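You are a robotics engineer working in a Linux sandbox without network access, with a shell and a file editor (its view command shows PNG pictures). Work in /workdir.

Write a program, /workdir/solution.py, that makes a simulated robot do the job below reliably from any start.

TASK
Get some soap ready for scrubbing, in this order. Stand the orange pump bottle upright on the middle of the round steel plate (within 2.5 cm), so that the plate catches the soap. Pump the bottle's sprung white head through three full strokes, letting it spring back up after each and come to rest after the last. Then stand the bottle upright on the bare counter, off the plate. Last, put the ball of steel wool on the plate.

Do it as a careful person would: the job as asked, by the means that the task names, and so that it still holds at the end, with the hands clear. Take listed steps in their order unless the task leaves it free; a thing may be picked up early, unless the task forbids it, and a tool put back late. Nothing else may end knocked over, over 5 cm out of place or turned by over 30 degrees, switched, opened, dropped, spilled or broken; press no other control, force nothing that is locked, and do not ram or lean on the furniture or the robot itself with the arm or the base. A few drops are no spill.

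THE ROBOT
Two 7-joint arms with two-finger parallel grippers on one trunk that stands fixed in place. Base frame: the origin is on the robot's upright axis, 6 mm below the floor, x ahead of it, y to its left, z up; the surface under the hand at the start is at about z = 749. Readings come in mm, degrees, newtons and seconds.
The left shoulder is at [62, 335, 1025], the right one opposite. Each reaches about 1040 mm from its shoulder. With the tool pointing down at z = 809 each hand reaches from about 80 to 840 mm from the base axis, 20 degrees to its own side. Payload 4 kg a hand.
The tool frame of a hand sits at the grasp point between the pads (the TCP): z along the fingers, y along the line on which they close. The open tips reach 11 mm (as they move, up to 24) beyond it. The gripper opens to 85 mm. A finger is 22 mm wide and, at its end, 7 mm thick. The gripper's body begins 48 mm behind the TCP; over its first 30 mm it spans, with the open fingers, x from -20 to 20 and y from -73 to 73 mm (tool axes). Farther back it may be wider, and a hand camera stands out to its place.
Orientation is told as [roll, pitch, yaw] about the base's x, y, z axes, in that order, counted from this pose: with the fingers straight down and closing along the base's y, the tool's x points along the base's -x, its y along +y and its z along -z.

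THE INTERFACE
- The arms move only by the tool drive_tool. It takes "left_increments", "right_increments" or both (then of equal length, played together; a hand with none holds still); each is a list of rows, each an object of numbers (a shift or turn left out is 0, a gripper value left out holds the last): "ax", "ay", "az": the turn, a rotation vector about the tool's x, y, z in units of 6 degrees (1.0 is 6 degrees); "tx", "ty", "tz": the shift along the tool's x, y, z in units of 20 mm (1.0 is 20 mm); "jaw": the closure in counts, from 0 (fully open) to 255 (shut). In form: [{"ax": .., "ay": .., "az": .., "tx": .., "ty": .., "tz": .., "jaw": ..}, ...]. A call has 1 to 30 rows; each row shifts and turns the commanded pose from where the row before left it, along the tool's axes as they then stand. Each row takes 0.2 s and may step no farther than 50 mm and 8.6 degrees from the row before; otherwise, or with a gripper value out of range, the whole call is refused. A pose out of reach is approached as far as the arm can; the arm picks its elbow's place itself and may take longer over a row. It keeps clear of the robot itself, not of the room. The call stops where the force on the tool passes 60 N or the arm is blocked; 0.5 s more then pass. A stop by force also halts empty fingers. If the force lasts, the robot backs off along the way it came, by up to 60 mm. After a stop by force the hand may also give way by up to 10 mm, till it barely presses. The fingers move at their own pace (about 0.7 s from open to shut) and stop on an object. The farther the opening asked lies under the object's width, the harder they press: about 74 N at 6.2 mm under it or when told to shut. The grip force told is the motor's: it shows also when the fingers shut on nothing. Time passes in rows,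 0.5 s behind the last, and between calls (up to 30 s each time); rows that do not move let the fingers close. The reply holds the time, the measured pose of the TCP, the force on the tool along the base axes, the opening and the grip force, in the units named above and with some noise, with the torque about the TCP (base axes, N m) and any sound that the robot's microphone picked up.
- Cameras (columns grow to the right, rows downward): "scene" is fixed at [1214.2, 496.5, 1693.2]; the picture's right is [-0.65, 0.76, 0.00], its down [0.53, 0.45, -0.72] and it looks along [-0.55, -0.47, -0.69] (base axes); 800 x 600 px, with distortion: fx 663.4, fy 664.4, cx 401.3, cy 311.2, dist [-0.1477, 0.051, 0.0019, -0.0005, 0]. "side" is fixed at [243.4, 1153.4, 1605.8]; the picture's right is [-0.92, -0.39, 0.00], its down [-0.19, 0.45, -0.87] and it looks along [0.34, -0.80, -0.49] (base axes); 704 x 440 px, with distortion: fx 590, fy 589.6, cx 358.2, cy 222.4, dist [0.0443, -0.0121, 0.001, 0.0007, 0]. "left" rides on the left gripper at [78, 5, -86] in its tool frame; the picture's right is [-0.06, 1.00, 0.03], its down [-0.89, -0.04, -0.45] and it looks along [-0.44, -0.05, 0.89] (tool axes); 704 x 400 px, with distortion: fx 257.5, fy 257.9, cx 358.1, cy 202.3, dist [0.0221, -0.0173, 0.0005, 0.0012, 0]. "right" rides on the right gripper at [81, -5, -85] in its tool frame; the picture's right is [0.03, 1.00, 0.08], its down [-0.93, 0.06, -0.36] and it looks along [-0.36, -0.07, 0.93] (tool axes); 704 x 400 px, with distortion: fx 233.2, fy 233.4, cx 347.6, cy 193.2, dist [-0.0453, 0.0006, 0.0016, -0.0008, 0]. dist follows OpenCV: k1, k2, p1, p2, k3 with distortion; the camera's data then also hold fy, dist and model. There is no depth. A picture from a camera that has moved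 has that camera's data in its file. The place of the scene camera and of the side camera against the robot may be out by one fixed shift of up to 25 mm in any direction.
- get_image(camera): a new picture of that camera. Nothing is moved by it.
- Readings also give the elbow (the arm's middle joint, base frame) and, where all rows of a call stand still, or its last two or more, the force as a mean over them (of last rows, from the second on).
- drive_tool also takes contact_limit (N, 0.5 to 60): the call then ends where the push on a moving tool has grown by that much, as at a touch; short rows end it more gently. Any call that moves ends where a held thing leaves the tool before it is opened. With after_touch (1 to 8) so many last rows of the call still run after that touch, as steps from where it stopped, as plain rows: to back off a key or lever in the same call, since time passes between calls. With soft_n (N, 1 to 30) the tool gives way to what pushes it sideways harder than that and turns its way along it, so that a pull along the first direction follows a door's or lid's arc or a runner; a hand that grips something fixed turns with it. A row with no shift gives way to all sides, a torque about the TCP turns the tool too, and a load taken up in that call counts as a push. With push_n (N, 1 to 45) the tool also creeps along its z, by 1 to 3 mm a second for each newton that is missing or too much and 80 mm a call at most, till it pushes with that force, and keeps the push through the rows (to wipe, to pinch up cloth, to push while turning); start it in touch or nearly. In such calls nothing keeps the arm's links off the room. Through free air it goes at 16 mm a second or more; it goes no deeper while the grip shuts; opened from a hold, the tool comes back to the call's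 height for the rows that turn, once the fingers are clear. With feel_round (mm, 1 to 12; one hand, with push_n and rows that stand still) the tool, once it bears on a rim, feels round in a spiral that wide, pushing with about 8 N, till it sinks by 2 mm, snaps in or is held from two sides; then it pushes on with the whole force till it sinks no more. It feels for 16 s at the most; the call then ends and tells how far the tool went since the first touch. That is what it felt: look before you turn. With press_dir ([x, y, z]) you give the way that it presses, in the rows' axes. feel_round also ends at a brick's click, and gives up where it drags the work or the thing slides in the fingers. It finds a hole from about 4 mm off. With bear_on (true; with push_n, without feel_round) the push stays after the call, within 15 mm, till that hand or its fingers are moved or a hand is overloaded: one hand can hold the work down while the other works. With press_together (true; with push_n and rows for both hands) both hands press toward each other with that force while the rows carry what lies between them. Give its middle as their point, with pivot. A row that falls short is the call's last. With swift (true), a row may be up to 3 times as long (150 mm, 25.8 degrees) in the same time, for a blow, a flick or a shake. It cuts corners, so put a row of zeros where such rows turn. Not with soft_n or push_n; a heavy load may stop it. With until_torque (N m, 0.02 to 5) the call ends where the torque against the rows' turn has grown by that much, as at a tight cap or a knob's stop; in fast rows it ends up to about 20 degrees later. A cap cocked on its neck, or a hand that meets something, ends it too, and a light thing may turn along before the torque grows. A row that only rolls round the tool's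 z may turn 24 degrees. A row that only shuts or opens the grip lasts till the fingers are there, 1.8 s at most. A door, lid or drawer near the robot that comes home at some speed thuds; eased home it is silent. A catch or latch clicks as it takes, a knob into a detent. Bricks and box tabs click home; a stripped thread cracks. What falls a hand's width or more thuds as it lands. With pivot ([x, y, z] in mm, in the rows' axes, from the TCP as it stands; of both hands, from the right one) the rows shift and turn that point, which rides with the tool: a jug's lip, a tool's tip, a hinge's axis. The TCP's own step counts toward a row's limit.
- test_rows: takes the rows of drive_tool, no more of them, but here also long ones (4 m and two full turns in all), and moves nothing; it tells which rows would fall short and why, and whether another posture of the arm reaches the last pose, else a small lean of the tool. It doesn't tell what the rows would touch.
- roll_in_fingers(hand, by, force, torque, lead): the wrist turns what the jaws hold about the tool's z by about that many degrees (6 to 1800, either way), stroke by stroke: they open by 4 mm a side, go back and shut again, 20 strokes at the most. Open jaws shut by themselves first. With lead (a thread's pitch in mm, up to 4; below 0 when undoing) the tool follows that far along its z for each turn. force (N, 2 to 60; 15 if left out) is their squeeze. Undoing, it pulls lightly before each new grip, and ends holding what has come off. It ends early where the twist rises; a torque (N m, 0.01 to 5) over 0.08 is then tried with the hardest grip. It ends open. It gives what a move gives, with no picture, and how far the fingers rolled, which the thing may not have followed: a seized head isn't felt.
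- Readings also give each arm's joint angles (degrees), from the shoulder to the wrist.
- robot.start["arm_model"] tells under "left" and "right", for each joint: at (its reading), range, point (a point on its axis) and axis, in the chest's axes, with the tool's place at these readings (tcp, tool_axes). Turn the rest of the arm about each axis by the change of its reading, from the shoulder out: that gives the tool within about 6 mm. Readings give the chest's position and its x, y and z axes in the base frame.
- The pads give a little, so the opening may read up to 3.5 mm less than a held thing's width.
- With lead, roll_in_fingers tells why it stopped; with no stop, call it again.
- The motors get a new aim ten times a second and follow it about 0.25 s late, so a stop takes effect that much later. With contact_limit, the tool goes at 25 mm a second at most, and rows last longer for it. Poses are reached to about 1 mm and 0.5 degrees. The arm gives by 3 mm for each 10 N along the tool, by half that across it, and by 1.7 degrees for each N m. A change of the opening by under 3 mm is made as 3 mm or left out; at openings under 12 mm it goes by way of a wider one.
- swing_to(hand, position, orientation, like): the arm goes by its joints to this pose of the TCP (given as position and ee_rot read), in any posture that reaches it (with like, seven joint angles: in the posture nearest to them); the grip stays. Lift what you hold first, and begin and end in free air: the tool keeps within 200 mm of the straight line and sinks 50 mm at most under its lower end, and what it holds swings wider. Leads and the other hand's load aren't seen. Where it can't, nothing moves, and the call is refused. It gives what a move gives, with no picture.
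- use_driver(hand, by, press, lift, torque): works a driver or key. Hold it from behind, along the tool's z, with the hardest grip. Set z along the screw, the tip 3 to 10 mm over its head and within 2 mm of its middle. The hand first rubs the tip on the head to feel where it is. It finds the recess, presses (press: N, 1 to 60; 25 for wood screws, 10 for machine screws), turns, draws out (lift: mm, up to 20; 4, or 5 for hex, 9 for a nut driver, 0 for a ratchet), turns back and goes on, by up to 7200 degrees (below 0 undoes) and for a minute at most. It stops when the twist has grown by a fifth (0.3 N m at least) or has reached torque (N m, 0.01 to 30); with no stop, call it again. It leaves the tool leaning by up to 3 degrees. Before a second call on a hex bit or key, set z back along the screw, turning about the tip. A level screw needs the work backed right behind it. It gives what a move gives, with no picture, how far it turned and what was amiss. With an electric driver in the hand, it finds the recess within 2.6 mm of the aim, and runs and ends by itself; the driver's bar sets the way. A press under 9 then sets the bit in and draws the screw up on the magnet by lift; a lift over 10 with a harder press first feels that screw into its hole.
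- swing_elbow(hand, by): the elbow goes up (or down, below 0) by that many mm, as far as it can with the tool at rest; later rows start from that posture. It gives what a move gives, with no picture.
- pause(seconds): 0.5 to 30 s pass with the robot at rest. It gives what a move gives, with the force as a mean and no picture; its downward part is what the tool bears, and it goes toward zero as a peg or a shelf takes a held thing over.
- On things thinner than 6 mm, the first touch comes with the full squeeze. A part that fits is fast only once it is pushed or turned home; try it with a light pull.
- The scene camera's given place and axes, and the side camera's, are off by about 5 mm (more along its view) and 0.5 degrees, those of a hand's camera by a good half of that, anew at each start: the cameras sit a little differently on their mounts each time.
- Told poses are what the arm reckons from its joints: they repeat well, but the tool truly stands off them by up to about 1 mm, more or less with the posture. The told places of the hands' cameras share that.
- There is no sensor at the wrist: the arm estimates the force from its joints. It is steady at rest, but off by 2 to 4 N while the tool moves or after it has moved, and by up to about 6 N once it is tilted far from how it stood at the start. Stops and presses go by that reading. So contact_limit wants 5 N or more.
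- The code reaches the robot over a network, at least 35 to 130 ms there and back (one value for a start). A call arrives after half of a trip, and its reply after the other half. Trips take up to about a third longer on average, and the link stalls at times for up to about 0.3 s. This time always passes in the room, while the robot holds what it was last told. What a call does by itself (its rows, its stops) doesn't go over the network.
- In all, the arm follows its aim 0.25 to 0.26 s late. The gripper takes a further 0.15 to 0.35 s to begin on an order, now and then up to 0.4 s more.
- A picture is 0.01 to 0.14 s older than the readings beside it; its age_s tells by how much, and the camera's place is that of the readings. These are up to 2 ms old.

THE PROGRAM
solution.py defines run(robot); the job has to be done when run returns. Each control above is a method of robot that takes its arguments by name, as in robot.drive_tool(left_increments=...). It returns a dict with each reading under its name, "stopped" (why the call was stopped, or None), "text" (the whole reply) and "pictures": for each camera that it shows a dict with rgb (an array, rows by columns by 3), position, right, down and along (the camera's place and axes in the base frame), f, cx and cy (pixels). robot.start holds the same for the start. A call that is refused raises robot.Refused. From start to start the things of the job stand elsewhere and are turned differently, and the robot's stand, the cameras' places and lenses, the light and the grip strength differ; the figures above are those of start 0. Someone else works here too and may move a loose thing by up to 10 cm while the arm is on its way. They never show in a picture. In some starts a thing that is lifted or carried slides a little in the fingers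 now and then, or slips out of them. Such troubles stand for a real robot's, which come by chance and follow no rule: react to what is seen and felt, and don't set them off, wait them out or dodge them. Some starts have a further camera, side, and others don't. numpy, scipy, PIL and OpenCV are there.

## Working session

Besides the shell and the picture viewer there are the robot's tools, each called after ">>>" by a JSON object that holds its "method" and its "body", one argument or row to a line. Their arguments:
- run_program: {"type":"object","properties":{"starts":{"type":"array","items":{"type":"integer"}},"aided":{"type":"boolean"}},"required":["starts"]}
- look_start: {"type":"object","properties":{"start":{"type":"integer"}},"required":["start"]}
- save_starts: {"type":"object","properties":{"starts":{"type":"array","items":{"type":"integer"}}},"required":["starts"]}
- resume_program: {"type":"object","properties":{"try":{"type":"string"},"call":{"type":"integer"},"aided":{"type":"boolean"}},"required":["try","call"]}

Start 0 reads:
t: 0.0
left_position: [455.0, 68.5, 1078.2]
left_ee_rot: [-0.1, -0.1, 0.0]
left_force: [0.0, 0.0, 0.0]
left_wrist_torque: [0.0, 0.0, 0.0]
left_width: 85.3
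left_grip_force: 0.0
left_joint angles: [22.9, 23.4, -16.8, 72.0, 6.6, 85.4, 141.1]
left_elbow: [215.1, 271.1, 1412.0]
right_position: [384.2, -252.2, 1122.5]
right_ee_rot: [0.1, 0.0, 0.0]
right_force: [0.0, 0.0, 0.0]
right_wrist_torque: [0.0, 0.0, 0.0]
right_width: 85.3
right_grip_force: 0.0
right_joint angles: [-51.8, 18.8, -87.4, 88.2, 18.7, 90.8, 144.8]
right_elbow: [130.9, -439.1, 1424.8]
chest position: [0.0, -0.0, 1025.0]
chest axes: [[1.0, 0.0, 0.0], [0.0, 1.0, 0.0], [0.0, 0.0, 1.0]]
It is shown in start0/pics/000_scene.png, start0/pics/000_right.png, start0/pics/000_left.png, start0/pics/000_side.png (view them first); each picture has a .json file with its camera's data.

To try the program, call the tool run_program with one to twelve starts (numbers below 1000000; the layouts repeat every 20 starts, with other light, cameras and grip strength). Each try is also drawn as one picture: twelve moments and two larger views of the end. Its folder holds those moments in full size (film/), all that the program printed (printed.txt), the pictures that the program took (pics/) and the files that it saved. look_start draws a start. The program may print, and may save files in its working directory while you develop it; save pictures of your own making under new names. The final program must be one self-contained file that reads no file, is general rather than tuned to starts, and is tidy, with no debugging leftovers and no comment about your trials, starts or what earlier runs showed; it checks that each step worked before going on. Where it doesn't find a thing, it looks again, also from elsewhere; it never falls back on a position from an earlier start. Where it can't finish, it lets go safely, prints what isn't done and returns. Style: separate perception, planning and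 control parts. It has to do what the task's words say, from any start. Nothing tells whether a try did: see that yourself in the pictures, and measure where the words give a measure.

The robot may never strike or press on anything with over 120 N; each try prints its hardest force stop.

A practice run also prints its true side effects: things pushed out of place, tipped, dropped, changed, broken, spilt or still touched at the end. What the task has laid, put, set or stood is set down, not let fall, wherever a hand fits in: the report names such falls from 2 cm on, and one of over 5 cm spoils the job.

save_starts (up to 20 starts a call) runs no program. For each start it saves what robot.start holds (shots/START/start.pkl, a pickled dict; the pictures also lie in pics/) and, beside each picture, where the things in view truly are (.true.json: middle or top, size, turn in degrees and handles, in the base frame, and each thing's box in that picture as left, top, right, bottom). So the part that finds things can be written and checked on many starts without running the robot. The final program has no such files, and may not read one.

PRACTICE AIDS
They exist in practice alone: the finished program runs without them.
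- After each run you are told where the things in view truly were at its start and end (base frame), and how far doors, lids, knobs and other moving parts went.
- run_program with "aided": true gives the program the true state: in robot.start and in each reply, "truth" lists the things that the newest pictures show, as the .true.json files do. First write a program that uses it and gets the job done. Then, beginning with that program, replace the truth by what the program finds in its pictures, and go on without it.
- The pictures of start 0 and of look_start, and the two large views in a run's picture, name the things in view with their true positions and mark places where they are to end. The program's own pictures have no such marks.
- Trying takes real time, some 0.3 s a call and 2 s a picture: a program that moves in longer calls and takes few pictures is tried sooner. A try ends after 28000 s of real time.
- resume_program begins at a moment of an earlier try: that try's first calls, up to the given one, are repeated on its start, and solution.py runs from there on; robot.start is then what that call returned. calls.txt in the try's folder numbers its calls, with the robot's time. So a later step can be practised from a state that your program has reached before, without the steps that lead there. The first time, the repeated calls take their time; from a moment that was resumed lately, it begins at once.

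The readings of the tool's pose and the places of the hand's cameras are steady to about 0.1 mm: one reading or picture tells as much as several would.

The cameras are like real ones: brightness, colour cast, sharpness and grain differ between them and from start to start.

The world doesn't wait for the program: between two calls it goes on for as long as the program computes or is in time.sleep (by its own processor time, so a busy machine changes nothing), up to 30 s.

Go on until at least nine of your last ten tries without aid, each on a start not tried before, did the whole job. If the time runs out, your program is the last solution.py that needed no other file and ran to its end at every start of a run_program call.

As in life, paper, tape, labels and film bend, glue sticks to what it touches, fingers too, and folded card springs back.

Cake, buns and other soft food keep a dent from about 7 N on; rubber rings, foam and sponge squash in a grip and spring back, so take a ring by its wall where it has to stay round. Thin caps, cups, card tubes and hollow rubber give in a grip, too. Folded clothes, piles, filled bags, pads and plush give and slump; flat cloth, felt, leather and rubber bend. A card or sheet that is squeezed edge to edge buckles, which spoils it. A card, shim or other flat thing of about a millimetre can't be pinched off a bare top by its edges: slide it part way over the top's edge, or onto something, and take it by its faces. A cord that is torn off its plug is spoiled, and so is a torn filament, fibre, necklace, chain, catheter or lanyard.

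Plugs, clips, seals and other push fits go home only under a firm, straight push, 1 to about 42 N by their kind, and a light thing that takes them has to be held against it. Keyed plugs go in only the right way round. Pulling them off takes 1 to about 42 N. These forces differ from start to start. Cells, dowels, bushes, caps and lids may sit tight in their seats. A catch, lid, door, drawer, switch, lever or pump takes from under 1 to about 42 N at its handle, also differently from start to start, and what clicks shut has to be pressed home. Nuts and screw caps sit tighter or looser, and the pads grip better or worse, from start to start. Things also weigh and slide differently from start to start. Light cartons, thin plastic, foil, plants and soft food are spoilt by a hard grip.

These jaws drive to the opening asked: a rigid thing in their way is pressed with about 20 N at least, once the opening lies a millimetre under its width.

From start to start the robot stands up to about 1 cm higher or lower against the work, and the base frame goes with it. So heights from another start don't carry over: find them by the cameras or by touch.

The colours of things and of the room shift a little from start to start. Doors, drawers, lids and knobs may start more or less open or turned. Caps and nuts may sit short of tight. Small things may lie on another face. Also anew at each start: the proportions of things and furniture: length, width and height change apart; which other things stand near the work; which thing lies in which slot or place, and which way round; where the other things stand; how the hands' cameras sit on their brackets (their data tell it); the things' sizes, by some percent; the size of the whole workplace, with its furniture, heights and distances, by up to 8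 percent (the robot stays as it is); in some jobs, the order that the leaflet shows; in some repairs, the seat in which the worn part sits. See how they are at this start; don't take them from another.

```bash
cd /workdir; ls -laR . | head -50; cat start0/pics/*.json; nproc; python3 -c "import cv2,scipy,numpy;print(cv2.__version__,scipy.__version__,numpy.__version__)"; pip list 2>/dev/null
```

```text
.:
total 16
drwxr-xr-x  4 agent agent 4096 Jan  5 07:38 .
drwxr-xr-x 22 root  root  4096 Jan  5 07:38 ..
drwxr-xr-x  2 agent agent 4096 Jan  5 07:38 pics
drwxr-xr-x  3 agent agent 4096 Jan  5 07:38 start0

./pics:
total 8
drwxr-xr-x 2 agent agent 4096 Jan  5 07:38 .
drwxr-xr-x 4 agent agent 4096 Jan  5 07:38 ..

./start0:
total 12
drwxr-xr-x 3 agent agent 4096 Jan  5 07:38 .
drwxr-xr-x 4 agent agent 4096 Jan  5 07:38 ..
drwxr-xr-x 2 agent agent 4096 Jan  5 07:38 pics

./start0/pics:
total 1900
drwxr-xr-x 2 agent agent   4096 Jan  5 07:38 .
drwxr-xr-x 3 agent agent   4096 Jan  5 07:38 ..
-rw-r--r-- 1 agent agent    275 Jan  1  1970 000_left.json
-rw-r--r-- 1 agent agent 393156 Jan  1  1970 000_left.png
-rw-r--r-- 1 agent agent    276 Jan  1  1970 000_right.json
-rw-r--r-- 1 agent agent 415387 Jan  1  1970 000_right.png
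-rw-r--r-- 1 agent agent    274 Jan  1  1970 000_scene.json
-rw-r--r-- 1 agent agent 601453 Jan  1  1970 000_scene.png
-rw-r--r-- 1 agent agent    272 Jan  1  1970 000_side.json
-rw-r--r-- 1 agent agent 505166 Jan  1  1970 000_side.png
{"position": [378.0, 73.5, 1164.2], "right": [0.0654, 0.9974, -0.0285], "down": [0.8925, -0.0457, 0.4488], "along": [0.4463, -0.0548, -0.8932], "f": 257.5, "cx": 358.1, "cy": 202.3, "fy": 257.9, "dist": [0.0221, -0.0173, 0.0005, 0.0012, 0], "model": "radial", "age_s": 0.028}{"position": [304.4, -257.1, 1207.4], "right": [-0.0302, 0.9963, -0.0805], "down": [0.9318, 0.0572, 0.3585], "along": [0.3617, -0.0641, -0.93], "f": 233.2, "cx": 347.6, "cy": 193.2, "fy": 233.4, "dist": [-0.0453, 0.0006, 0.0016, -0.0008, 0], "model": "radial", "age_s": 0.029}{"position": [1214.2, 496.5, 1693.2], "right": [-0.6491, 0.7607, 0.0], "down": [0.5259, 0.4487, -0.7226], "along": [-0.5497, -0.469, -0.6913], "f": 663.4, "cx": 401.3, "cy": 311.2, "fy": 664.4, "dist": [-0.1477, 0.051, 0.0019, -0.0005, 0], "model": "radial", "age_s": 0.054}{"position": [243.4, 1153.4, 1605.8], "right": [-0.9204, -0.3909, 0.0], "down": [-0.1915, 0.451, -0.8717], "along": [0.3408, -0.8024, -0.49], "f": 590.0, "cx": 358.2, "cy": 222.4, "fy": 589.6, "dist": [0.0443, -0.0121, 0.001, 0.0007, 0], "model": "radial", "age_s": 0.075}2
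4.12.0 1.16.1 2.3.5
```

View /workdir/start0/pics/000_scene.png

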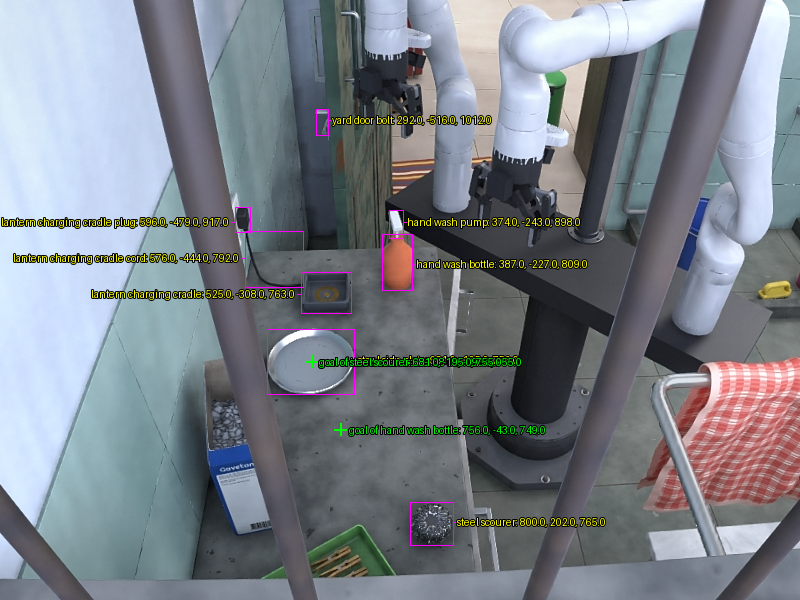

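View /workdir/start0/pics/000_right.png

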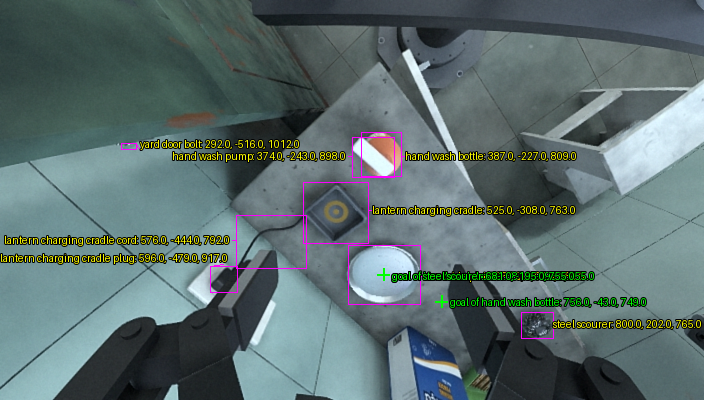

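View /workdir/start0/pics/000_left.png

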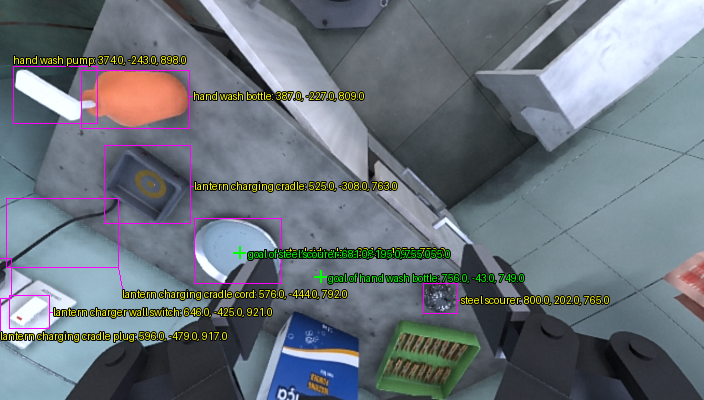

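View /workdir/start0/pics/000_side.png

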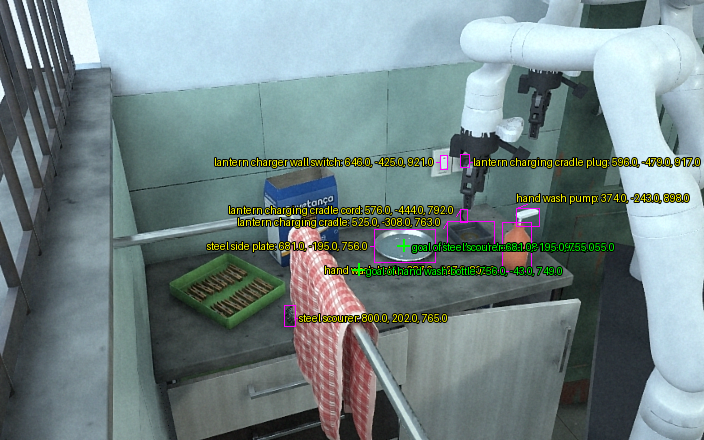

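>>> {"method": "save_starts", "body": {
  "starts": [0,1,2,3,4,5,6,7,8,9,10,11,12,13,14,15,16,17,18,19]
}}

```text
shots/0: start.pkl, pics/000_scene.true.json, pics/000_right.true.json, pics/000_left.true.json, pics/000_side.true.json
shots/1: start.pkl, pics/000_scene.true.json, pics/000_right.true.json, pics/000_left.true.json, pics/000_side.true.json
shots/2: start.pkl, pics/000_scene.true.json, pics/000_right.true.json, pics/000_left.true.json, pics/000_side.true.json
shots/3: start.pkl, pics/000_scene.true.json, pics/000_right.true.json, pics/000_left.true.json, pics/000_side.true.json
shots/4: start.pkl, pics/000_scene.true.json, pics/000_right.true.json, pics/000_left.true.json, pics/000_side.true.json
shots/5: start.pkl, pics/000_scene.true.json, pics/000_right.true.json, pics/000_left.true.json, pics/000_side.true.json
shots/6: start.pkl, pics/000_scene.true.json, pics/000_right.true.json, pics/000_left.true.json, pics/000_side.true.json
shots/7: start.pkl, pics/000_scene.true.json, pics/000_right.true.json, pics/000_left.true.json, pics/000_side.true.json
shots/8: start.pkl, pics/000_scene.true.json, pics/000_right.true.json, pics/000_left.true.json, pics/000_side.true.json
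shots/9: start.pkl, pics/000_scene.true.json, pics/000_right.true.json, pics/000_left.true.json, pics/000_side.true.json
shots/10: start.pkl, pics/000_scene.true.json, pics/000_right.true.json, pics/000_left.true.json, pics/000_side.true.json
shots/11: start.pkl, pics/000_scene.true.json, pics/000_right.true.json, pics/000_left.true.json, pics/000_side.true.json
shots/12: start.pkl, pics/000_scene.true.json, pics/000_right.true.json, pics/000_left.true.json, pics/000_side.true.json
shots/13: start.pkl, pics/000_scene.true.json, pics/000_right.true.json, pics/000_left.true.json, pics/000_side.true.json
shots/14: start.pkl, pics/000_scene.true.json, pics/000_right.true.json, pics/000_left.true.json, pics/000_side.true.json
shots/15: start.pkl, pics/000_scene.true.json, pics/000_right.true.json, pics/000_left.true.json, pics/000_side.true.json
shots/16: start.pkl, pics/000_scene.true.json, pics/000_right.true.json, pics/000_left.true.json, pics/000_side.true.json
shots/17: start.pkl, pics/000_scene.true.json, pics/000_right.true.json, pics/000_left.true.json, pics/000_side.true.json
shots/18: start.pkl, pics/000_scene.true.json, pics/000_right.true.json, pics/000_left.true.json, pics/000_side.true.json
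shots/19: start.pkl, pics/000_scene.true.json, pics/000_right.true.json, pics/000_left.true.json, pics/000_side.true.json
```

```bash
cd /workdir; ls shots shots/0 shots/0/pics; cat shots/0/pics/*scene.true.json; free -g
```

```text
shots:
0
1
10
11
12
13
14
15
16
17
18
19
2
3
4
5
6
7
8
9

shots/0:
pics
start.pkl

shots/0/pics:
000_left.json
000_left.png
000_left.true.json
000_right.json
000_right.png
000_right.true.json
000_scene.json
000_scene.png
000_scene.true.json
000_side.json
000_side.png
000_side.true.json
{"time_s": 0.0, "things": [{"name": "hand wash bottle", "centre": [387.0, -227.0, 809.0], "size": [65.0, 65.0, 120.0], "yaw": -39.0, "tilt": 0, "foot_top_z": [749.0, 869.0], "box": [382, 234, 412, 290]}, {"name": "steel side plate", "centre": [681.0, -195.0, 756.0], "size": [166.0, 166.0, 14.0], "yaw": 94.0, "tilt": 0, "foot_top_z": [749.0, 763.0], "box": [267, 329, 354, 394]}, {"name": "hand wash pump", "centre": [374.0, -243.0, 898.0], "moves": "slides", "axis": [0.0, 0.0, -1.0], "now": -0.0, "shut_open": [0.0, 15.0], "box": [389, 210, 403, 238]}, {"name": "utility counter", "top": [756.0, -43.0, 749.0], "size": [387.0, 978.0], "yaw": 133.0}, {"name": "steel scourer", "centre": [800.0, 202.0, 765.0], "corners": [[767.0, 199.0, 770.0], [813.0, 169.0, 768.0], [834.0, 205.0, 770.0], [787.0, 234.0, 768.0]], "top_z": 781.0, "box": [410, 502, 453, 545]}, {"name": "yard door bolt", "centre": [292.0, -516.0, 1012.0], "handles": [[287.0, -541.0, 1012.0]], "moves": "slides", "axis": [0.82, 0.57, 0.0], "now": 0.0, "shut_open": [0.0, 46.0], "box": [316, 109, 328, 135]}, {"name": "lantern charging cradle plug", "centre": [596.0, -479.0, 917.0], "size": [33.0, 37.0, 40.0], "yaw": -137.0, "tilt": 90, "foot_top_z": [898.0, 935.0], "box": [235, 207, 250, 232]}, {"name": "lantern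 charger wall switch", "centre": [646.0, -425.0, 921.0], "moves": "turns", "axis": [-0.73, -0.68, 0.0], "pivot": [647.0, -426.0, 920.0], "now": -11.0, "shut_open": [-11.0, 11.0]}, {"name": "lantern charging cradle", "centre": [525.0, -308.0, 763.0], "size": [100.0, 100.0, 29.0], "yaw": -137.0, "tilt": 0, "foot_top_z": [749.0, 778.0], "box": [301, 272, 351, 313]}, {"name": "lantern charging cradle cord", "centre": [576.0, -444.0, 792.0], "corners": [[582.0, -476.0, 798.0], [589.0, -472.0, 869.0], [540.0, -365.0, 760.0], [540.0, -365.0, 760.0]], "top_z": 889.0, "box": [245, 231, 303, 287]}]}               total        used        free      shared  buff/cache   available
Mem:               3           0           3           0           0           3
Swap:              0           0           0
```

```bash
cd /workdir; cat > summ.py <<'E'
import json,glob,pickle,numpy as np
for s in range(20):
    th={}
    for f in glob.glob(f'shots/{s}/pics/*.true.json'):
        for t in json.load(open(f))['things']:
            th.setdefault(t['name'],t).setdefault('seen',[]).append(f.split('_')[1][:2] if 'box' in t else '-')
    st=pickle.load(open(f'shots/{s}/start.pkl','rb'))
    print('==',s,st['left_position'],st['right_position'],st['left_ee_rot'],st['right_ee_rot'],st['pictures']['scene']['position'])
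    for n,t in th.items():
        if any(k in n for k in('bolt','plug','cord','switch')):continue
        print('   ',n,t.get('centre',t.get('top')),t.get('size',''),t.get('yaw',''),t.get('foot_top_z',t.get('top_z','')),t.get('shut_open',''),t['seen'])
print({k:(v if k not in('pictures',) else {c:list(p) for c,p in v.items()}) for k,v in st.items()})
E
python3 summ.py
cat > mont.py <<'E'
import cv2,numpy as np,sys
def mont(files,out,cols,w):
    ims=[]
    for f in files:
        im=cv2.imread(f) if isinstance(f,str) else f
        h=int(im.shape[0]*w/im.shape[1]); ims.append(cv2.resize(im,(w,h),interpolation=cv2.INTER_AREA if w<im.shape[1] else cv2.INTER_CUBIC))
    H=max(i.shape[0] for i in ims)
    ims=[cv2.copyMakeBorder(i,0,H-i.shape[0],0,0,0) for i in ims]
    while len(ims)%cols: ims.append(ims[0]*0)
    cv2.imwrite(out,np.vstack([np.hstack(ims[i:i+cols]) for i in range(0,len(ims),cols)]))
E
python3 -c "
from mont import *
mont([f'shots/{s}/pics/000_scene.png' for s in range(1,10)],'m1.png',3,640)
mont([f'shots/{s}/pics/000_scene.png' for s in range(10,19)],'m2.png',3,640)
"
```

```text
== 0 [455.0, 68.5, 1078.2] [384.2, -252.2, 1122.5] [-0.1, -0.1, 0.0] [0.1, 0.0, 0.0] [1214.2  496.5 1693.2]
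    hand wash bottle [387.0, -227.0, 809.0] [65.0, 65.0, 120.0] -39.0 [749.0, 869.0]  ['si', 'sc', 'ri', 'le']
    steel side plate [681.0, -195.0, 756.0] [166.0, 166.0, 14.0] 94.0 [749.0, 763.0]  ['si', 'sc', 'ri', 'le']
    hand wash pump [374.0, -243.0, 898.0]    [0.0, 15.0] ['si', 'sc', 'ri', 'le']
    utility counter [756.0, -43.0, 749.0] [387.0, 978.0] 133.0   ['-', '-', '-', '-']
    steel scourer [800.0, 202.0, 765.0]   781.0  ['si', 'sc', 'ri', 'le']
    lantern charging cradle [525.0, -308.0, 763.0] [100.0, 100.0, 29.0] -137.0 [749.0, 778.0]  ['si', 'sc', 'ri', 'le']
== 1 [444.8, 115.2, 1088.8] [395.6, -234.5, 1147.0] [0.0, -0.1, 0.0] [0.0, -0.1, -0.1] [ 580.4  761.4 1706.4]
    hand wash bottle [548.0, -170.0, 835.0] [74.0, 74.0, 137.0] -112.0 [767.0, 904.0]  ['si', 'sc', 'ri', 'le']
    steel side plate [758.0, -307.0, 775.0] [190.0, 190.0, 16.0] 79.0 [767.0, 783.0]  ['si', 'sc', 'ri', 'le']
    hand wash pump [526.0, -161.0, 937.0]    [0.0, 17.0] ['si', 'sc', 'ri', 'le']
    utility counter [781.0, -74.0, 767.0] [444.0, 1120.0] 133.0   ['-', '-', '-', '-']
    steel scourer [902.0, 30.0, 785.0]   803.0  ['si', 'sc', 'ri', 'le']
    lantern charging cradle [515.0, -378.0, 781.0] [114.0, 114.0, 29.0] -137.0 [767.0, 796.0]  ['si', 'sc', 'ri', 'le']
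== 2 [333.9, 171.8, 1192.5] [353.7, -127.5, 1185.7] [-0.1, 0.0, 0.2] [0.0, 0.1, 0.1] [1113.5  608.9 1934.5]
    hand wash bottle [702.0, -131.0, 927.0] [73.0, 73.0, 136.0] 15.0 [859.0, 995.0]  ['si', 'sc', 'ri', 'le']
    steel side plate [662.0, 74.0, 867.0] [189.0, 189.0, 16.0] -132.0 [859.0, 875.0]  ['si', 'sc', 'ri', 'le']
    hand wash pump [708.0, -154.0, 1028.0]    [0.0, 17.0] ['si', 'sc', 'ri', '-']
    utility counter [751.0, 42.0, 859.0] [440.0, 1112.0] 139.0   ['-', '-', '-', '-']
    steel scourer [759.0, 225.0, 877.0]   895.0  ['si', 'sc', '-', 'le']
    lantern charging cradle [524.0, -287.0, 875.0] [113.0, 113.0, 33.0] -131.0 [859.0, 892.0]  ['si', 'sc', 'ri', 'le']
== 3 [349.6, 482.4, 1155.7] [459.0, 23.0, 1155.5] [0.1, -0.1, 0.0] [0.1, 0.0, 0.0] [  60.4 1391.9 2077. ]
    hand wash bottle [591.0, 159.0, 943.0] [74.0, 74.0, 137.0] -81.0 [875.0, 1011.0]  ['si', 'sc', 'ri', 'le']
    steel side plate [467.0, 358.0, 883.0] [190.0, 190.0, 16.0] 94.0 [875.0, 891.0]  ['si', 'sc', 'ri', 'le']
    hand wash pump [568.0, 155.0, 1045.0]    [0.0, 17.0] ['si', 'sc', 'ri', 'le']
    utility counter [600.0, 428.0, 875.0] [442.0, 1117.0] 174.0   ['-', '-', '-', '-']
    steel scourer [432.0, 585.0, 893.0]   911.0  ['si', 'sc', 'ri', 'le']
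    lantern charging cradle [602.0, 25.0, 891.0] [114.0, 114.0, 34.0] -96.0 [875.0, 908.0]  ['si', 'sc', 'ri', 'le']
    washing powder box [732.0, 496.0, 1006.0] [200.0, 103.0, 264.0] -125.0 [875.0, 1138.0]  ['si', 'sc', 'ri', 'le']
    clothes peg [565.0, 726.0, 885.0] [76.0, 13.0, 11.0] 138.0 [879.0, 890.0]  ['si', 'si', '-', '-', '-', '-', '-', 'le']
== 4 [464.7, 281.7, 1113.5] [431.4, -158.9, 1107.5] [-0.1, -0.1, -0.1] [0.0, 0.0, 0.0] [ 952.1  627.6 1795.4]
    hand wash bottle [702.0, -89.0, 824.0] [66.0, 66.0, 122.0] 32.0 [763.0, 885.0]  ['si', 'sc', 'ri', 'le']
    steel side plate [591.0, 62.0, 771.0] [169.0, 169.0, 15.0] 43.0 [763.0, 778.0]  ['si', 'sc', 'ri', 'le']
    hand wash pump [713.0, -107.0, 914.0]    [0.0, 15.0] ['si', 'sc', 'ri', 'le']
    utility counter [734.0, 45.0, 763.0] [393.0, 992.0] 140.0   ['-', '-', '-', '-']
    steel scourer [786.0, 223.0, 780.0]   796.0  ['si', 'sc', 'ri', 'le']
    checked towel [462.0, 606.0, 1061.0]   1201.0  ['si', 'sc', 'ri', 'le']
    lantern charging cradle [533.0, -251.0, 778.0] [101.0, 101.0, 30.0] -130.0 [763.0, 793.0]  ['si', 'sc', 'ri', 'le']
== 5 [501.2, 209.2, 1013.3] [466.4, -278.4, 1053.3] [0.0, 0.0, 0.0] [0.0, 0.0, 0.0] [1146.5  764.1 1978.1]
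    hand wash bottle [287.0, -227.0, 753.0] [66.0, 66.0, 123.0] -125.0 [692.0, 815.0]  ['si', 'sc', 'ri', 'le']
    steel side plate [648.0, 57.0, 699.0] [170.0, 170.0, 15.0] -118.0 [692.0, 706.0]  ['si', 'sc', 'ri', 'le']
    hand wash pump [270.0, -215.0, 844.0]    [0.0, 15.0] ['si', 'sc', 'ri', '-']
    utility counter [720.0, -28.0, 692.0] [397.0, 1002.0] 136.0   ['-', '-', '-', '-']
    steel scourer [809.0, 107.0, 708.0]   724.0  ['si', 'sc', 'ri', 'le']
    lantern charging cradle [496.0, -311.0, 705.0] [102.0, 102.0, 27.0] -134.0 [692.0, 719.0]  ['si', 'sc', 'ri', 'le']
    checked towel [488.0, 558.0, 947.0]   1089.0  ['si', 'sc', 'ri', 'le']
== 6 [399.2, 228.0, 1143.9] [443.5, -121.5, 1091.3] [0.0, 0.0, -0.1] [0.0, 0.0, -0.1] [ 458.5  956.2 1673.2]
    hand wash bottle [510.0, -89.0, 880.0] [72.0, 72.0, 134.0] 97.0 [813.0, 948.0]  ['si', 'sc', 'ri', 'le']
    steel side plate [663.0, 163.0, 821.0] [186.0, 186.0, 16.0] -143.0 [813.0, 829.0]  ['si', 'sc', 'ri', 'le']
    hand wash pump [532.0, -86.0, 980.0]    [0.0, 17.0] ['si', 'sc', 'ri', 'le']
    utility counter [764.0, 75.0, 813.0] [434.0, 1096.0] 140.0   ['-', '-', '-', '-']
    steel scourer [921.0, 222.0, 831.0]   849.0  ['si', 'sc', '-', 'le']
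    lantern charging cradle [543.0, -252.0, 829.0] [112.0, 112.0, 32.0] -130.0 [813.0, 845.0]  ['si', 'sc', 'ri', 'le']
== 7 [427.7, 168.6, 1103.9] [411.1, -205.8, 1089.3] [0.0, 0.0, 0.0] [0.0, 0.0, 0.0] [ 918.3  649.3 1781.8]
    hand wash bottle [411.0, -149.0, 787.0] [68.0, 68.0, 126.0] -80.0 [724.0, 850.0]  ['si', 'sc', 'ri', 'le']
    steel side plate [704.0, -122.0, 731.0] [174.0, 174.0, 15.0] -88.0 [724.0, 739.0]  ['si', 'sc', 'ri', 'le']
    hand wash pump [390.0, -152.0, 880.0]    [0.0, 15.0] ['si', 'sc', 'ri', 'le']
    utility counter [731.0, 52.0, 724.0] [406.0, 1025.0] 142.0   ['-', '-', '-', '-']
    steel scourer [629.0, 150.0, 741.0]   757.0  ['si', 'sc', 'ri', 'le']
    lantern charging cradle [533.0, -260.0, 738.0] [104.0, 104.0, 28.0] -128.0 [724.0, 752.0]  ['si', 'sc', 'ri', 'le']
== 8 [448.9, 102.4, 1052.1] [437.1, -323.4, 1113.2] [0.0, 0.0, 0.0] [0.1, -0.1, -0.2] [ 954.1  591.6 1827.8]
    hand wash bottle [375.0, -242.0, 824.0] [67.0, 67.0, 124.0] 107.0 [762.0, 886.0]  ['si', 'sc', 'ri', 'le']
    steel side plate [732.0, -179.0, 769.0] [171.0, 171.0, 15.0] 109.0 [762.0, 777.0]  ['si', 'sc', 'ri', 'le']
    hand wash pump [395.0, -235.0, 916.0]    [0.0, 15.0] ['si', 'sc', 'ri', 'le']
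    utility counter [775.0, -15.0, 762.0] [399.0, 1008.0] 133.0   ['-', '-', '-', '-']
    steel scourer [699.0, 87.0, 779.0]   795.0  ['si', 'sc', 'ri', 'le']
    lantern charging cradle [539.0, -290.0, 777.0] [103.0, 103.0, 29.0] -137.0 [762.0, 791.0]  ['si', 'sc', 'ri', 'le']
== 9 [430.2, 454.8, 1091.6] [376.3, 15.5, 1053.0] [-0.1, 0.0, 0.0] [0.0, 0.0, 0.0] [-598.2  878.1 1861.6]
    hand wash bottle [710.0, 241.0, 842.0] [72.0, 72.0, 134.0] -101.0 [776.0, 909.0]  ['si', 'sc', 'ri', 'le']
    steel side plate [396.0, 402.0, 784.0] [185.0, 185.0, 16.0] 167.0 [776.0, 792.0]  ['si', 'sc', 'ri', 'le']
    hand wash pump [688.0, 245.0, 942.0]    [0.0, 16.0] ['si', 'sc', '-', '-']
    utility counter [549.0, 472.0, 776.0] [432.0, 1089.0] 176.0   ['-', '-', '-', '-']
    steel scourer [550.0, 660.0, 794.0]   811.0  ['si', 'sc', 'ri', 'le']
    washing powder box [651.0, 529.0, 892.0] [195.0, 101.0, 233.0] -149.0 [776.0, 1009.0]  ['si', 'sc', 'ri', 'le']
    lantern charging cradle [563.0, 79.0, 791.0] [111.0, 111.0, 30.0] -94.0 [776.0, 805.0]  ['si', 'sc', 'ri', 'le']
    clothes peg [474.0, 763.0, 785.0] [74.0, 13.0, 10.0] -170.0 [780.0, 790.0]  ['si', 'sc', '-', 'le']
== 10 [355.3, 121.0, 1147.1] [332.6, -175.7, 1208.1] [0.0, 0.2, -0.1] [0.0, 0.0, 0.0] [ 293.9 1152.  1867.9]
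    hand wash bottle [553.0, -101.0, 936.0] [73.0, 73.0, 135.0] 78.0 [868.0, 1004.0]  ['si', 'sc', 'ri', 'le']
    steel side plate [729.0, -2.0, 877.0] [187.0, 187.0, 16.0] 134.0 [868.0, 885.0]  ['si', 'sc', 'ri', 'le']
    hand wash pump [575.0, -106.0, 1037.0]    [0.0, 17.0] ['si', 'sc', 'ri', '-']
    utility counter [789.0, -68.0, 868.0] [437.0, 1103.0] 137.0   ['-', '-', '-', '-']
    steel scourer [959.0, 66.0, 887.0]   904.0  ['si', 'sc', 'ri', 'le']
    lantern charging cradle [552.0, -387.0, 885.0] [112.0, 112.0, 33.0] -133.0 [868.0, 902.0]  ['si', 'sc', 'ri', 'le']
== 11 [429.0, 165.4, 1092.4] [519.4, -160.7, 1039.4] [0.0, 0.0, 0.0] [0.0, 0.0, -0.1] [1356.2  465.9 1616.9]
    hand wash bottle [602.0, -76.0, 777.0] [67.0, 67.0, 124.0] -177.0 [715.0, 839.0]  ['si', 'sc', 'ri', 'le']
    steel side plate [730.0, 86.0, 722.0] [172.0, 172.0, 15.0] 46.0 [715.0, 730.0]  ['si', 'sc', 'ri', 'le']
    hand wash pump [600.0, -55.0, 869.0]    [0.0, 15.0] ['si', 'sc', 'ri', 'le']
    utility counter [748.0, 48.0, 715.0] [401.0, 1012.0] 139.0   ['-', '-', '-', '-']
    steel scourer [837.0, 184.0, 732.0]   748.0  ['si', 'sc', 'ri', 'le']
    lantern charging cradle [537.0, -250.0, 729.0] [103.0, 103.0, 28.0] -131.0 [715.0, 743.0]  ['si', 'sc', 'ri', 'le']
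== 12 [347.3, 144.8, 1169.2] [416.4, -195.2, 1080.2] [0.0, 0.0, 0.0] [0.0, 0.0, 0.0] [ 841.6 1179.7 1913.2]
    hand wash bottle [525.0, -133.0, 839.0] [74.0, 74.0, 138.0] -21.0 [770.0, 908.0]  ['si', 'sc', 'ri', 'le']
    steel side plate [717.0, 33.0, 778.0] [191.0, 191.0, 16.0] 125.0 [770.0, 786.0]  ['si', 'sc', 'ri', 'le']
    hand wash pump [517.0, -155.0, 941.0]    [0.0, 17.0] ['si', 'sc', 'ri', 'le']
    utility counter [850.0, -54.0, 770.0] [446.0, 1126.0] 138.0   ['-', '-', '-', '-']
    steel scourer [787.0, 166.0, 788.0]   806.0  ['si', 'sc', 'ri', 'le']
    lantern charging cradle [610.0, -381.0, 784.0] [115.0, 115.0, 30.0] -132.0 [770.0, 799.0]  ['si', 'sc', 'ri', 'le']
== 13 [443.1, 122.3, 1045.5] [466.9, -278.7, 1012.5] [0.0, 0.0, 0.0] [0.0, -0.1, -0.1] [ 329.5 1272.8 1633.9]
    hand wash bottle [363.0, -215.0, 770.0] [66.0, 66.0, 123.0] -98.0 [708.0, 832.0]  ['si', 'sc', 'ri', 'le']
    steel side plate [643.0, 25.0, 716.0] [171.0, 171.0, 15.0] 28.0 [708.0, 723.0]  ['si', 'sc', 'ri', 'le']
    hand wash pump [343.0, -212.0, 862.0]    [0.0, 15.0] ['si', 'sc', 'ri', 'le']
    utility counter [761.0, 63.0, 708.0] [399.0, 1007.0] 139.0   ['-', '-', '-', '-']
    steel scourer [793.0, 173.0, 725.0]   741.0  ['si', 'sc', 'ri', 'le']
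    lantern charging cradle [552.0, -233.0, 722.0] [103.0, 103.0, 27.0] -131.0 [708.0, 736.0]  ['si', 'sc', 'ri', 'le']
== 14 [443.8, 478.1, 1071.8] [376.2, 6.1, 1076.7] [0.0, 0.0, 0.0] [0.1, 0.0, -0.1] [-193.2  824.9 1730.6]
    hand wash bottle [400.0, 200.0, 820.0] [73.0, 73.0, 135.0] 15.0 [753.0, 888.0]  ['si', 'sc', 'ri', 'le']
    steel side plate [460.0, 431.0, 761.0] [187.0, 187.0, 16.0] 14.0 [753.0, 769.0]  ['si', 'sc', 'ri', 'le']
    hand wash pump [406.0, 178.0, 921.0]    [0.0, 17.0] ['si', 'sc', 'ri', 'le']
    utility counter [577.0, 467.0, 753.0] [437.0, 1102.0] 176.0   ['-', '-', '-', '-']
    steel scourer [515.0, 661.0, 771.0]   789.0  ['si', 'sc', 'ri', 'le']
    washing powder box [644.0, 560.0, 866.0] [198.0, 102.0, 226.0] -81.0 [753.0, 979.0]  ['si', 'sc', 'ri', 'le']
    lantern charging cradle [594.0, 70.0, 767.0] [112.0, 112.0, 29.0] -94.0 [753.0, 782.0]  ['si', 'sc', 'ri', 'le']
== 15 [536.7, 322.5, 1004.7] [530.2, -253.4, 946.9] [0.3, 0.1, 0.0] [0.0, -0.1, 0.0] [ 616.1 1257.9 1589.1]
    hand wash bottle [692.0, -136.0, 720.0] [65.0, 65.0, 120.0] 128.0 [660.0, 780.0]  ['si', 'sc', 'ri', 'le']
    steel side plate [655.0, 81.0, 667.0] [166.0, 166.0, 14.0] 4.0 [660.0, 674.0]  ['si', 'sc', 'ri', 'le']
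    hand wash pump [707.0, -124.0, 809.0]    [0.0, 15.0] ['si', 'sc', '-', 'le']
    utility counter [775.0, 43.0, 660.0] [387.0, 978.0] 135.0   ['-', '-', '-', '-']
    steel scourer [783.0, 263.0, 676.0]   692.0  ['si', 'sc', 'ri', 'le']
    lantern charging cradle [556.0, -233.0, 673.0] [100.0, 100.0, 26.0] -135.0 [660.0, 686.0]  ['si', 'sc', 'ri', 'le']
    checked towel [550.0, 615.0, 900.0]   1039.0  ['si', 'sc', '-', 'le']
== 16 [431.4, 159.6, 1060.0] [482.4, -252.2, 1068.5] [0.0, 0.1, 0.0] [0.1, 0.0, -0.1] [ 560.4  883.6 1554.7]
    hand wash bottle [613.0, -155.0, 830.0] [65.0, 65.0, 121.0] -114.0 [769.0, 890.0]  ['si', 'sc', 'ri', 'le']
    steel side plate [739.0, -57.0, 777.0] [167.0, 167.0, 14.0] 130.0 [769.0, 784.0]  ['si', 'sc', 'ri', 'le']
    hand wash pump [594.0, -146.0, 919.0]    [0.0, 15.0] ['si', 'sc', 'ri', 'le']
    utility counter [807.0, -10.0, 769.0] [390.0, 984.0] 136.0   ['-', '-', '-', '-']
    steel scourer [883.0, 152.0, 786.0]   801.0  ['si', 'sc', 'ri', 'le']
    lantern charging cradle [591.0, -291.0, 784.0] [100.0, 100.0, 30.0] -134.0 [769.0, 799.0]  ['si', 'sc', 'ri', 'le']
    checked towel [569.0, 564.0, 1065.0]   1202.0  ['si', 'sc', '-', 'le']
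== 17 [406.7, 215.2, 1160.8] [342.9, -154.3, 1166.0] [0.0, 0.0, 0.0] [0.0, 0.0, 0.0] [ 446.7 1263.2 1825.9]
    hand wash bottle [498.0, -177.0, 839.0] [74.0, 74.0, 137.0] 24.0 [771.0, 908.0]  ['si', 'sc', 'ri', 'le']
    steel side plate [649.0, 81.0, 779.0] [190.0, 190.0, 16.0] -136.0 [771.0, 787.0]  ['si', 'sc', 'ri', 'le']
    hand wash pump [507.0, -198.0, 941.0]    [0.0, 17.0] ['si', 'sc', 'ri', 'le']
    utility counter [811.0, 67.0, 771.0] [442.0, 1116.0] 142.0   ['-', '-', '-', '-']
    steel scourer [765.0, 302.0, 789.0]   807.0  ['-', 'sc', 'ri', 'le']
== 18 [444.7, 117.1, 1061.6] [377.1, -264.2, 1129.3] [0.0, 0.0, 0.0] [0.0, -0.1, -0.1] [1150.3  422.4 1757.3]
    hand wash bottle [515.0, -134.0, 812.0] [65.0, 65.0, 121.0] 175.0 [752.0, 873.0]  ['si', 'sc', 'ri', 'le']
    steel side plate [714.0, -220.0, 759.0] [168.0, 168.0, 14.0] 128.0 [752.0, 766.0]  ['si', 'sc', 'ri', 'le']
    hand wash pump [516.0, -113.0, 902.0]    [0.0, 15.0] ['si', 'sc', 'ri', 'le']
    utility counter [766.0, -103.0, 752.0] [391.0, 987.0] 132.0   ['-', '-', '-', '-']
    steel scourer [798.0, -30.0, 768.0]   784.0  ['si', 'sc', 'ri', 'le']
    checked towel [578.0, 488.0, 1040.0]   1180.0  ['si', 'sc', 'ri', 'le']
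    lantern charging cradle [527.0, -367.0, 766.0] [101.0, 101.0, 29.0] -138.0 [752.0, 781.0]  ['si', 'sc', 'ri', 'le']
== 19 [541.7, 41.6, 1080.8] [475.8, -417.4, 1085.3] [0.0, 0.0, 0.0] [0.0, -0.1, 0.1] [ 368.  1134.4 1586.4]
    hand wash bottle [360.0, -343.0, 758.0] [66.0, 66.0, 122.0] -62.0 [697.0, 819.0]  ['si', 'sc', 'ri', 'le']
    steel side plate [641.0, -61.0, 704.0] [169.0, 169.0, 15.0] -70.0 [697.0, 712.0]  ['si', 'sc', 'ri', 'le']
    hand wash pump [342.0, -352.0, 849.0]    [0.0, 15.0] ['si', 'sc', 'ri', 'le']
    utility counter [752.0, -109.0, 697.0] [394.0, 994.0] 131.0   ['-', '-', '-', '-']
    steel scourer [842.0, -36.0, 714.0]   730.0  ['si', 'sc', 'ri', 'le']
    lantern charging cradle [505.0, -369.0, 711.0] [101.0, 101.0, 27.0] -139.0 [697.0, 724.0]  ['si', 'sc', 'ri', 'le']
{'stopped': None, 'text': 't: 0.0\nleft_position: [541.7, 41.6, 1080.8]\nleft_ee_rot: [0.0, 0.0, 0.0]\nleft_force: [0.0, 0.0, 0.0]\nleft_wrist_torque: [0.0, 0.0, 0.0]\nleft_width: 85.2\nleft_grip_force: 0.0\nleft_joint angles: [24.6, 37.1, -14.8, 48.7, 8.9, 95.1, 144.2]\nleft_elbow: [291.9, 230.0, 1361.1]\nright_position: [475.8, -417.4, 1085.3]\nright_ee_rot: [0.0, -0.1, 0.1]\nright_force: [0.0, 0.0, 0.0]\nright_wrist_torque: [0.0, 0.0, 0.0]\nright_width: 85.2\nright_grip_force: 0.1\nright_joint angles: [33.5, 25.0, 71.0, 82.6, -23.6, 88.8, -143.6]\nright_elbow: [217.8, -237.0, 1403.0]\nchest position: [0.1, 0.0, 1024.8]\nchest axes: [[1.0, 0.0002, 0.0], [-0.0002, 1.0, 0.0], [0.0, 0.0, 1.0]]', 't': 0.0, 'left_position': [541.7, 41.6, 1080.8], 'left_ee_rot': [0.0, 0.0, 0.0], 'left_force': [0.0, 0.0, 0.0], 'left_wrist_torque': [0.0, 0.0, 0.0], 'left_width': 85.2, 'left_grip_force': 0.0, 'left_joint angles': [24.6, 37.1, -14.8, 48.7, 8.9, 95.1, 144.2], 'left_elbow': [291.9, 230.0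, 1361.1], 'right_position': [475.8, -417.4, 1085.3], 'right_ee_rot': [0.0, -0.1, 0.1], 'right_force': [0.0, 0.0, 0.0], 'right_wrist_torque': [0.0, 0.0, 0.0], 'right_width': 85.2, 'right_grip_force': 0.1, 'right_joint angles': [33.5, 25.0, 71.0, 82.6, -23.6, 88.8, -143.6], 'right_elbow': [217.8, -237.0, 1403.0], 'chest position': [0.1, 0.0, 1024.8], 'chest axes': [[1.0, 0.0002, 0.0], [-0.0002, 1.0, 0.0], [0.0, 0.0, 1.0]], 'pictures': {'scene': ['position', 'right', 'down', 'along', 'f', 'cx', 'cy', 'fy', 'dist', 'model', 'age_s', 'rgb'], 'right': ['position', 'right', 'down', 'along', 'f', 'cx', 'cy', 'fy', 'dist', 'model', 'age_s', 'rgb'], 'left': ['position', 'right', 'down', 'along', 'f', 'cx', 'cy', 'fy', 'dist', 'model', 'age_s', 'rgb'], 'side': ['position', 'right', 'down', 'along', 'f', 'cx', 'cy', 'fy', 'dist', 'model', 'age_s', 'rgb']}, 'arm_model': {'left': {'at': [24.64, 37.09, -14.83, 48.66, 8.94, 95.14, 144.21], 'range': [[-175.0, 175.0], [-126.0, 126.0], [-175.0, 175.0], [2.0, 145.0], [-175.0, 175.0], [-117.0, 117.0], [-175.0, 175.0]], 'point': [[60.0, 330.0, -128.4], [62.2, 334.9, 0.0], [180.2, 287.8, 167.8], [291.8, 229.8, 336.6], [456.5, 103.4, 356.2], [542.0, 41.6, 365.6], [541.9, 41.5, 198.2]], 'axis': [[0.0, 0.0, -1.0], [0.417, 0.9089, 0.0], [0.5482, -0.2515, 0.7977], [0.5887, 0.7935, -0.1544], [0.8082, -0.5822, 0.0891], [0.5845, 0.8114, 0.0003], [-0.0002, 0.0005, -1.0]], 'slides': [False, False, False, False, False, False, False], 'tcp': [541.8, 41.6, 56.1], 'tool_axes': [[-1.0, -0.0003, 0.0002], [-0.0003, 1.0, 0.0005], [-0.0002, 0.0005, -1.0]]}, 'right': {'at': [33.5, 25.03, 71.05, 82.6, -23.62, 88.84, -143.64], 'range': [[-175.0, 175.0], [-126.0, 126.0], [-175.0, 175.0], [2.0, 145.0], [-175.0, 175.0], [-117.0, 117.0], [-175.0, 175.0]], 'point': [[60.0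, -330.0, -128.4], [63.0, -334.5, 0.0], [140.7, -290.7, 190.6], [218.4, -236.8, 378.7], [389.9, -355.2, 372.1], [475.4, -417.7, 370.0], [475.6, -417.6, 202.6]], 'axis': [[0.0, 0.0, 1.0], [-0.5519, 0.8339, 0.0], [-0.3528, -0.2335, -0.9061], [0.5354, 0.7438, -0.4001], [-0.8065, 0.591, 0.0195], [0.5911, 0.8066, 0.0005], [-0.0009, 0.0, 1.0]], 'slides': [False, False, False, False, False, False, False], 'tcp': [475.8, -417.6, 60.5], 'tool_axes': [[-1.0, -0.0021, -0.0009], [-0.0021, 1.0, 0.0], [0.0009, 0.0, -1.0]]}}}
```

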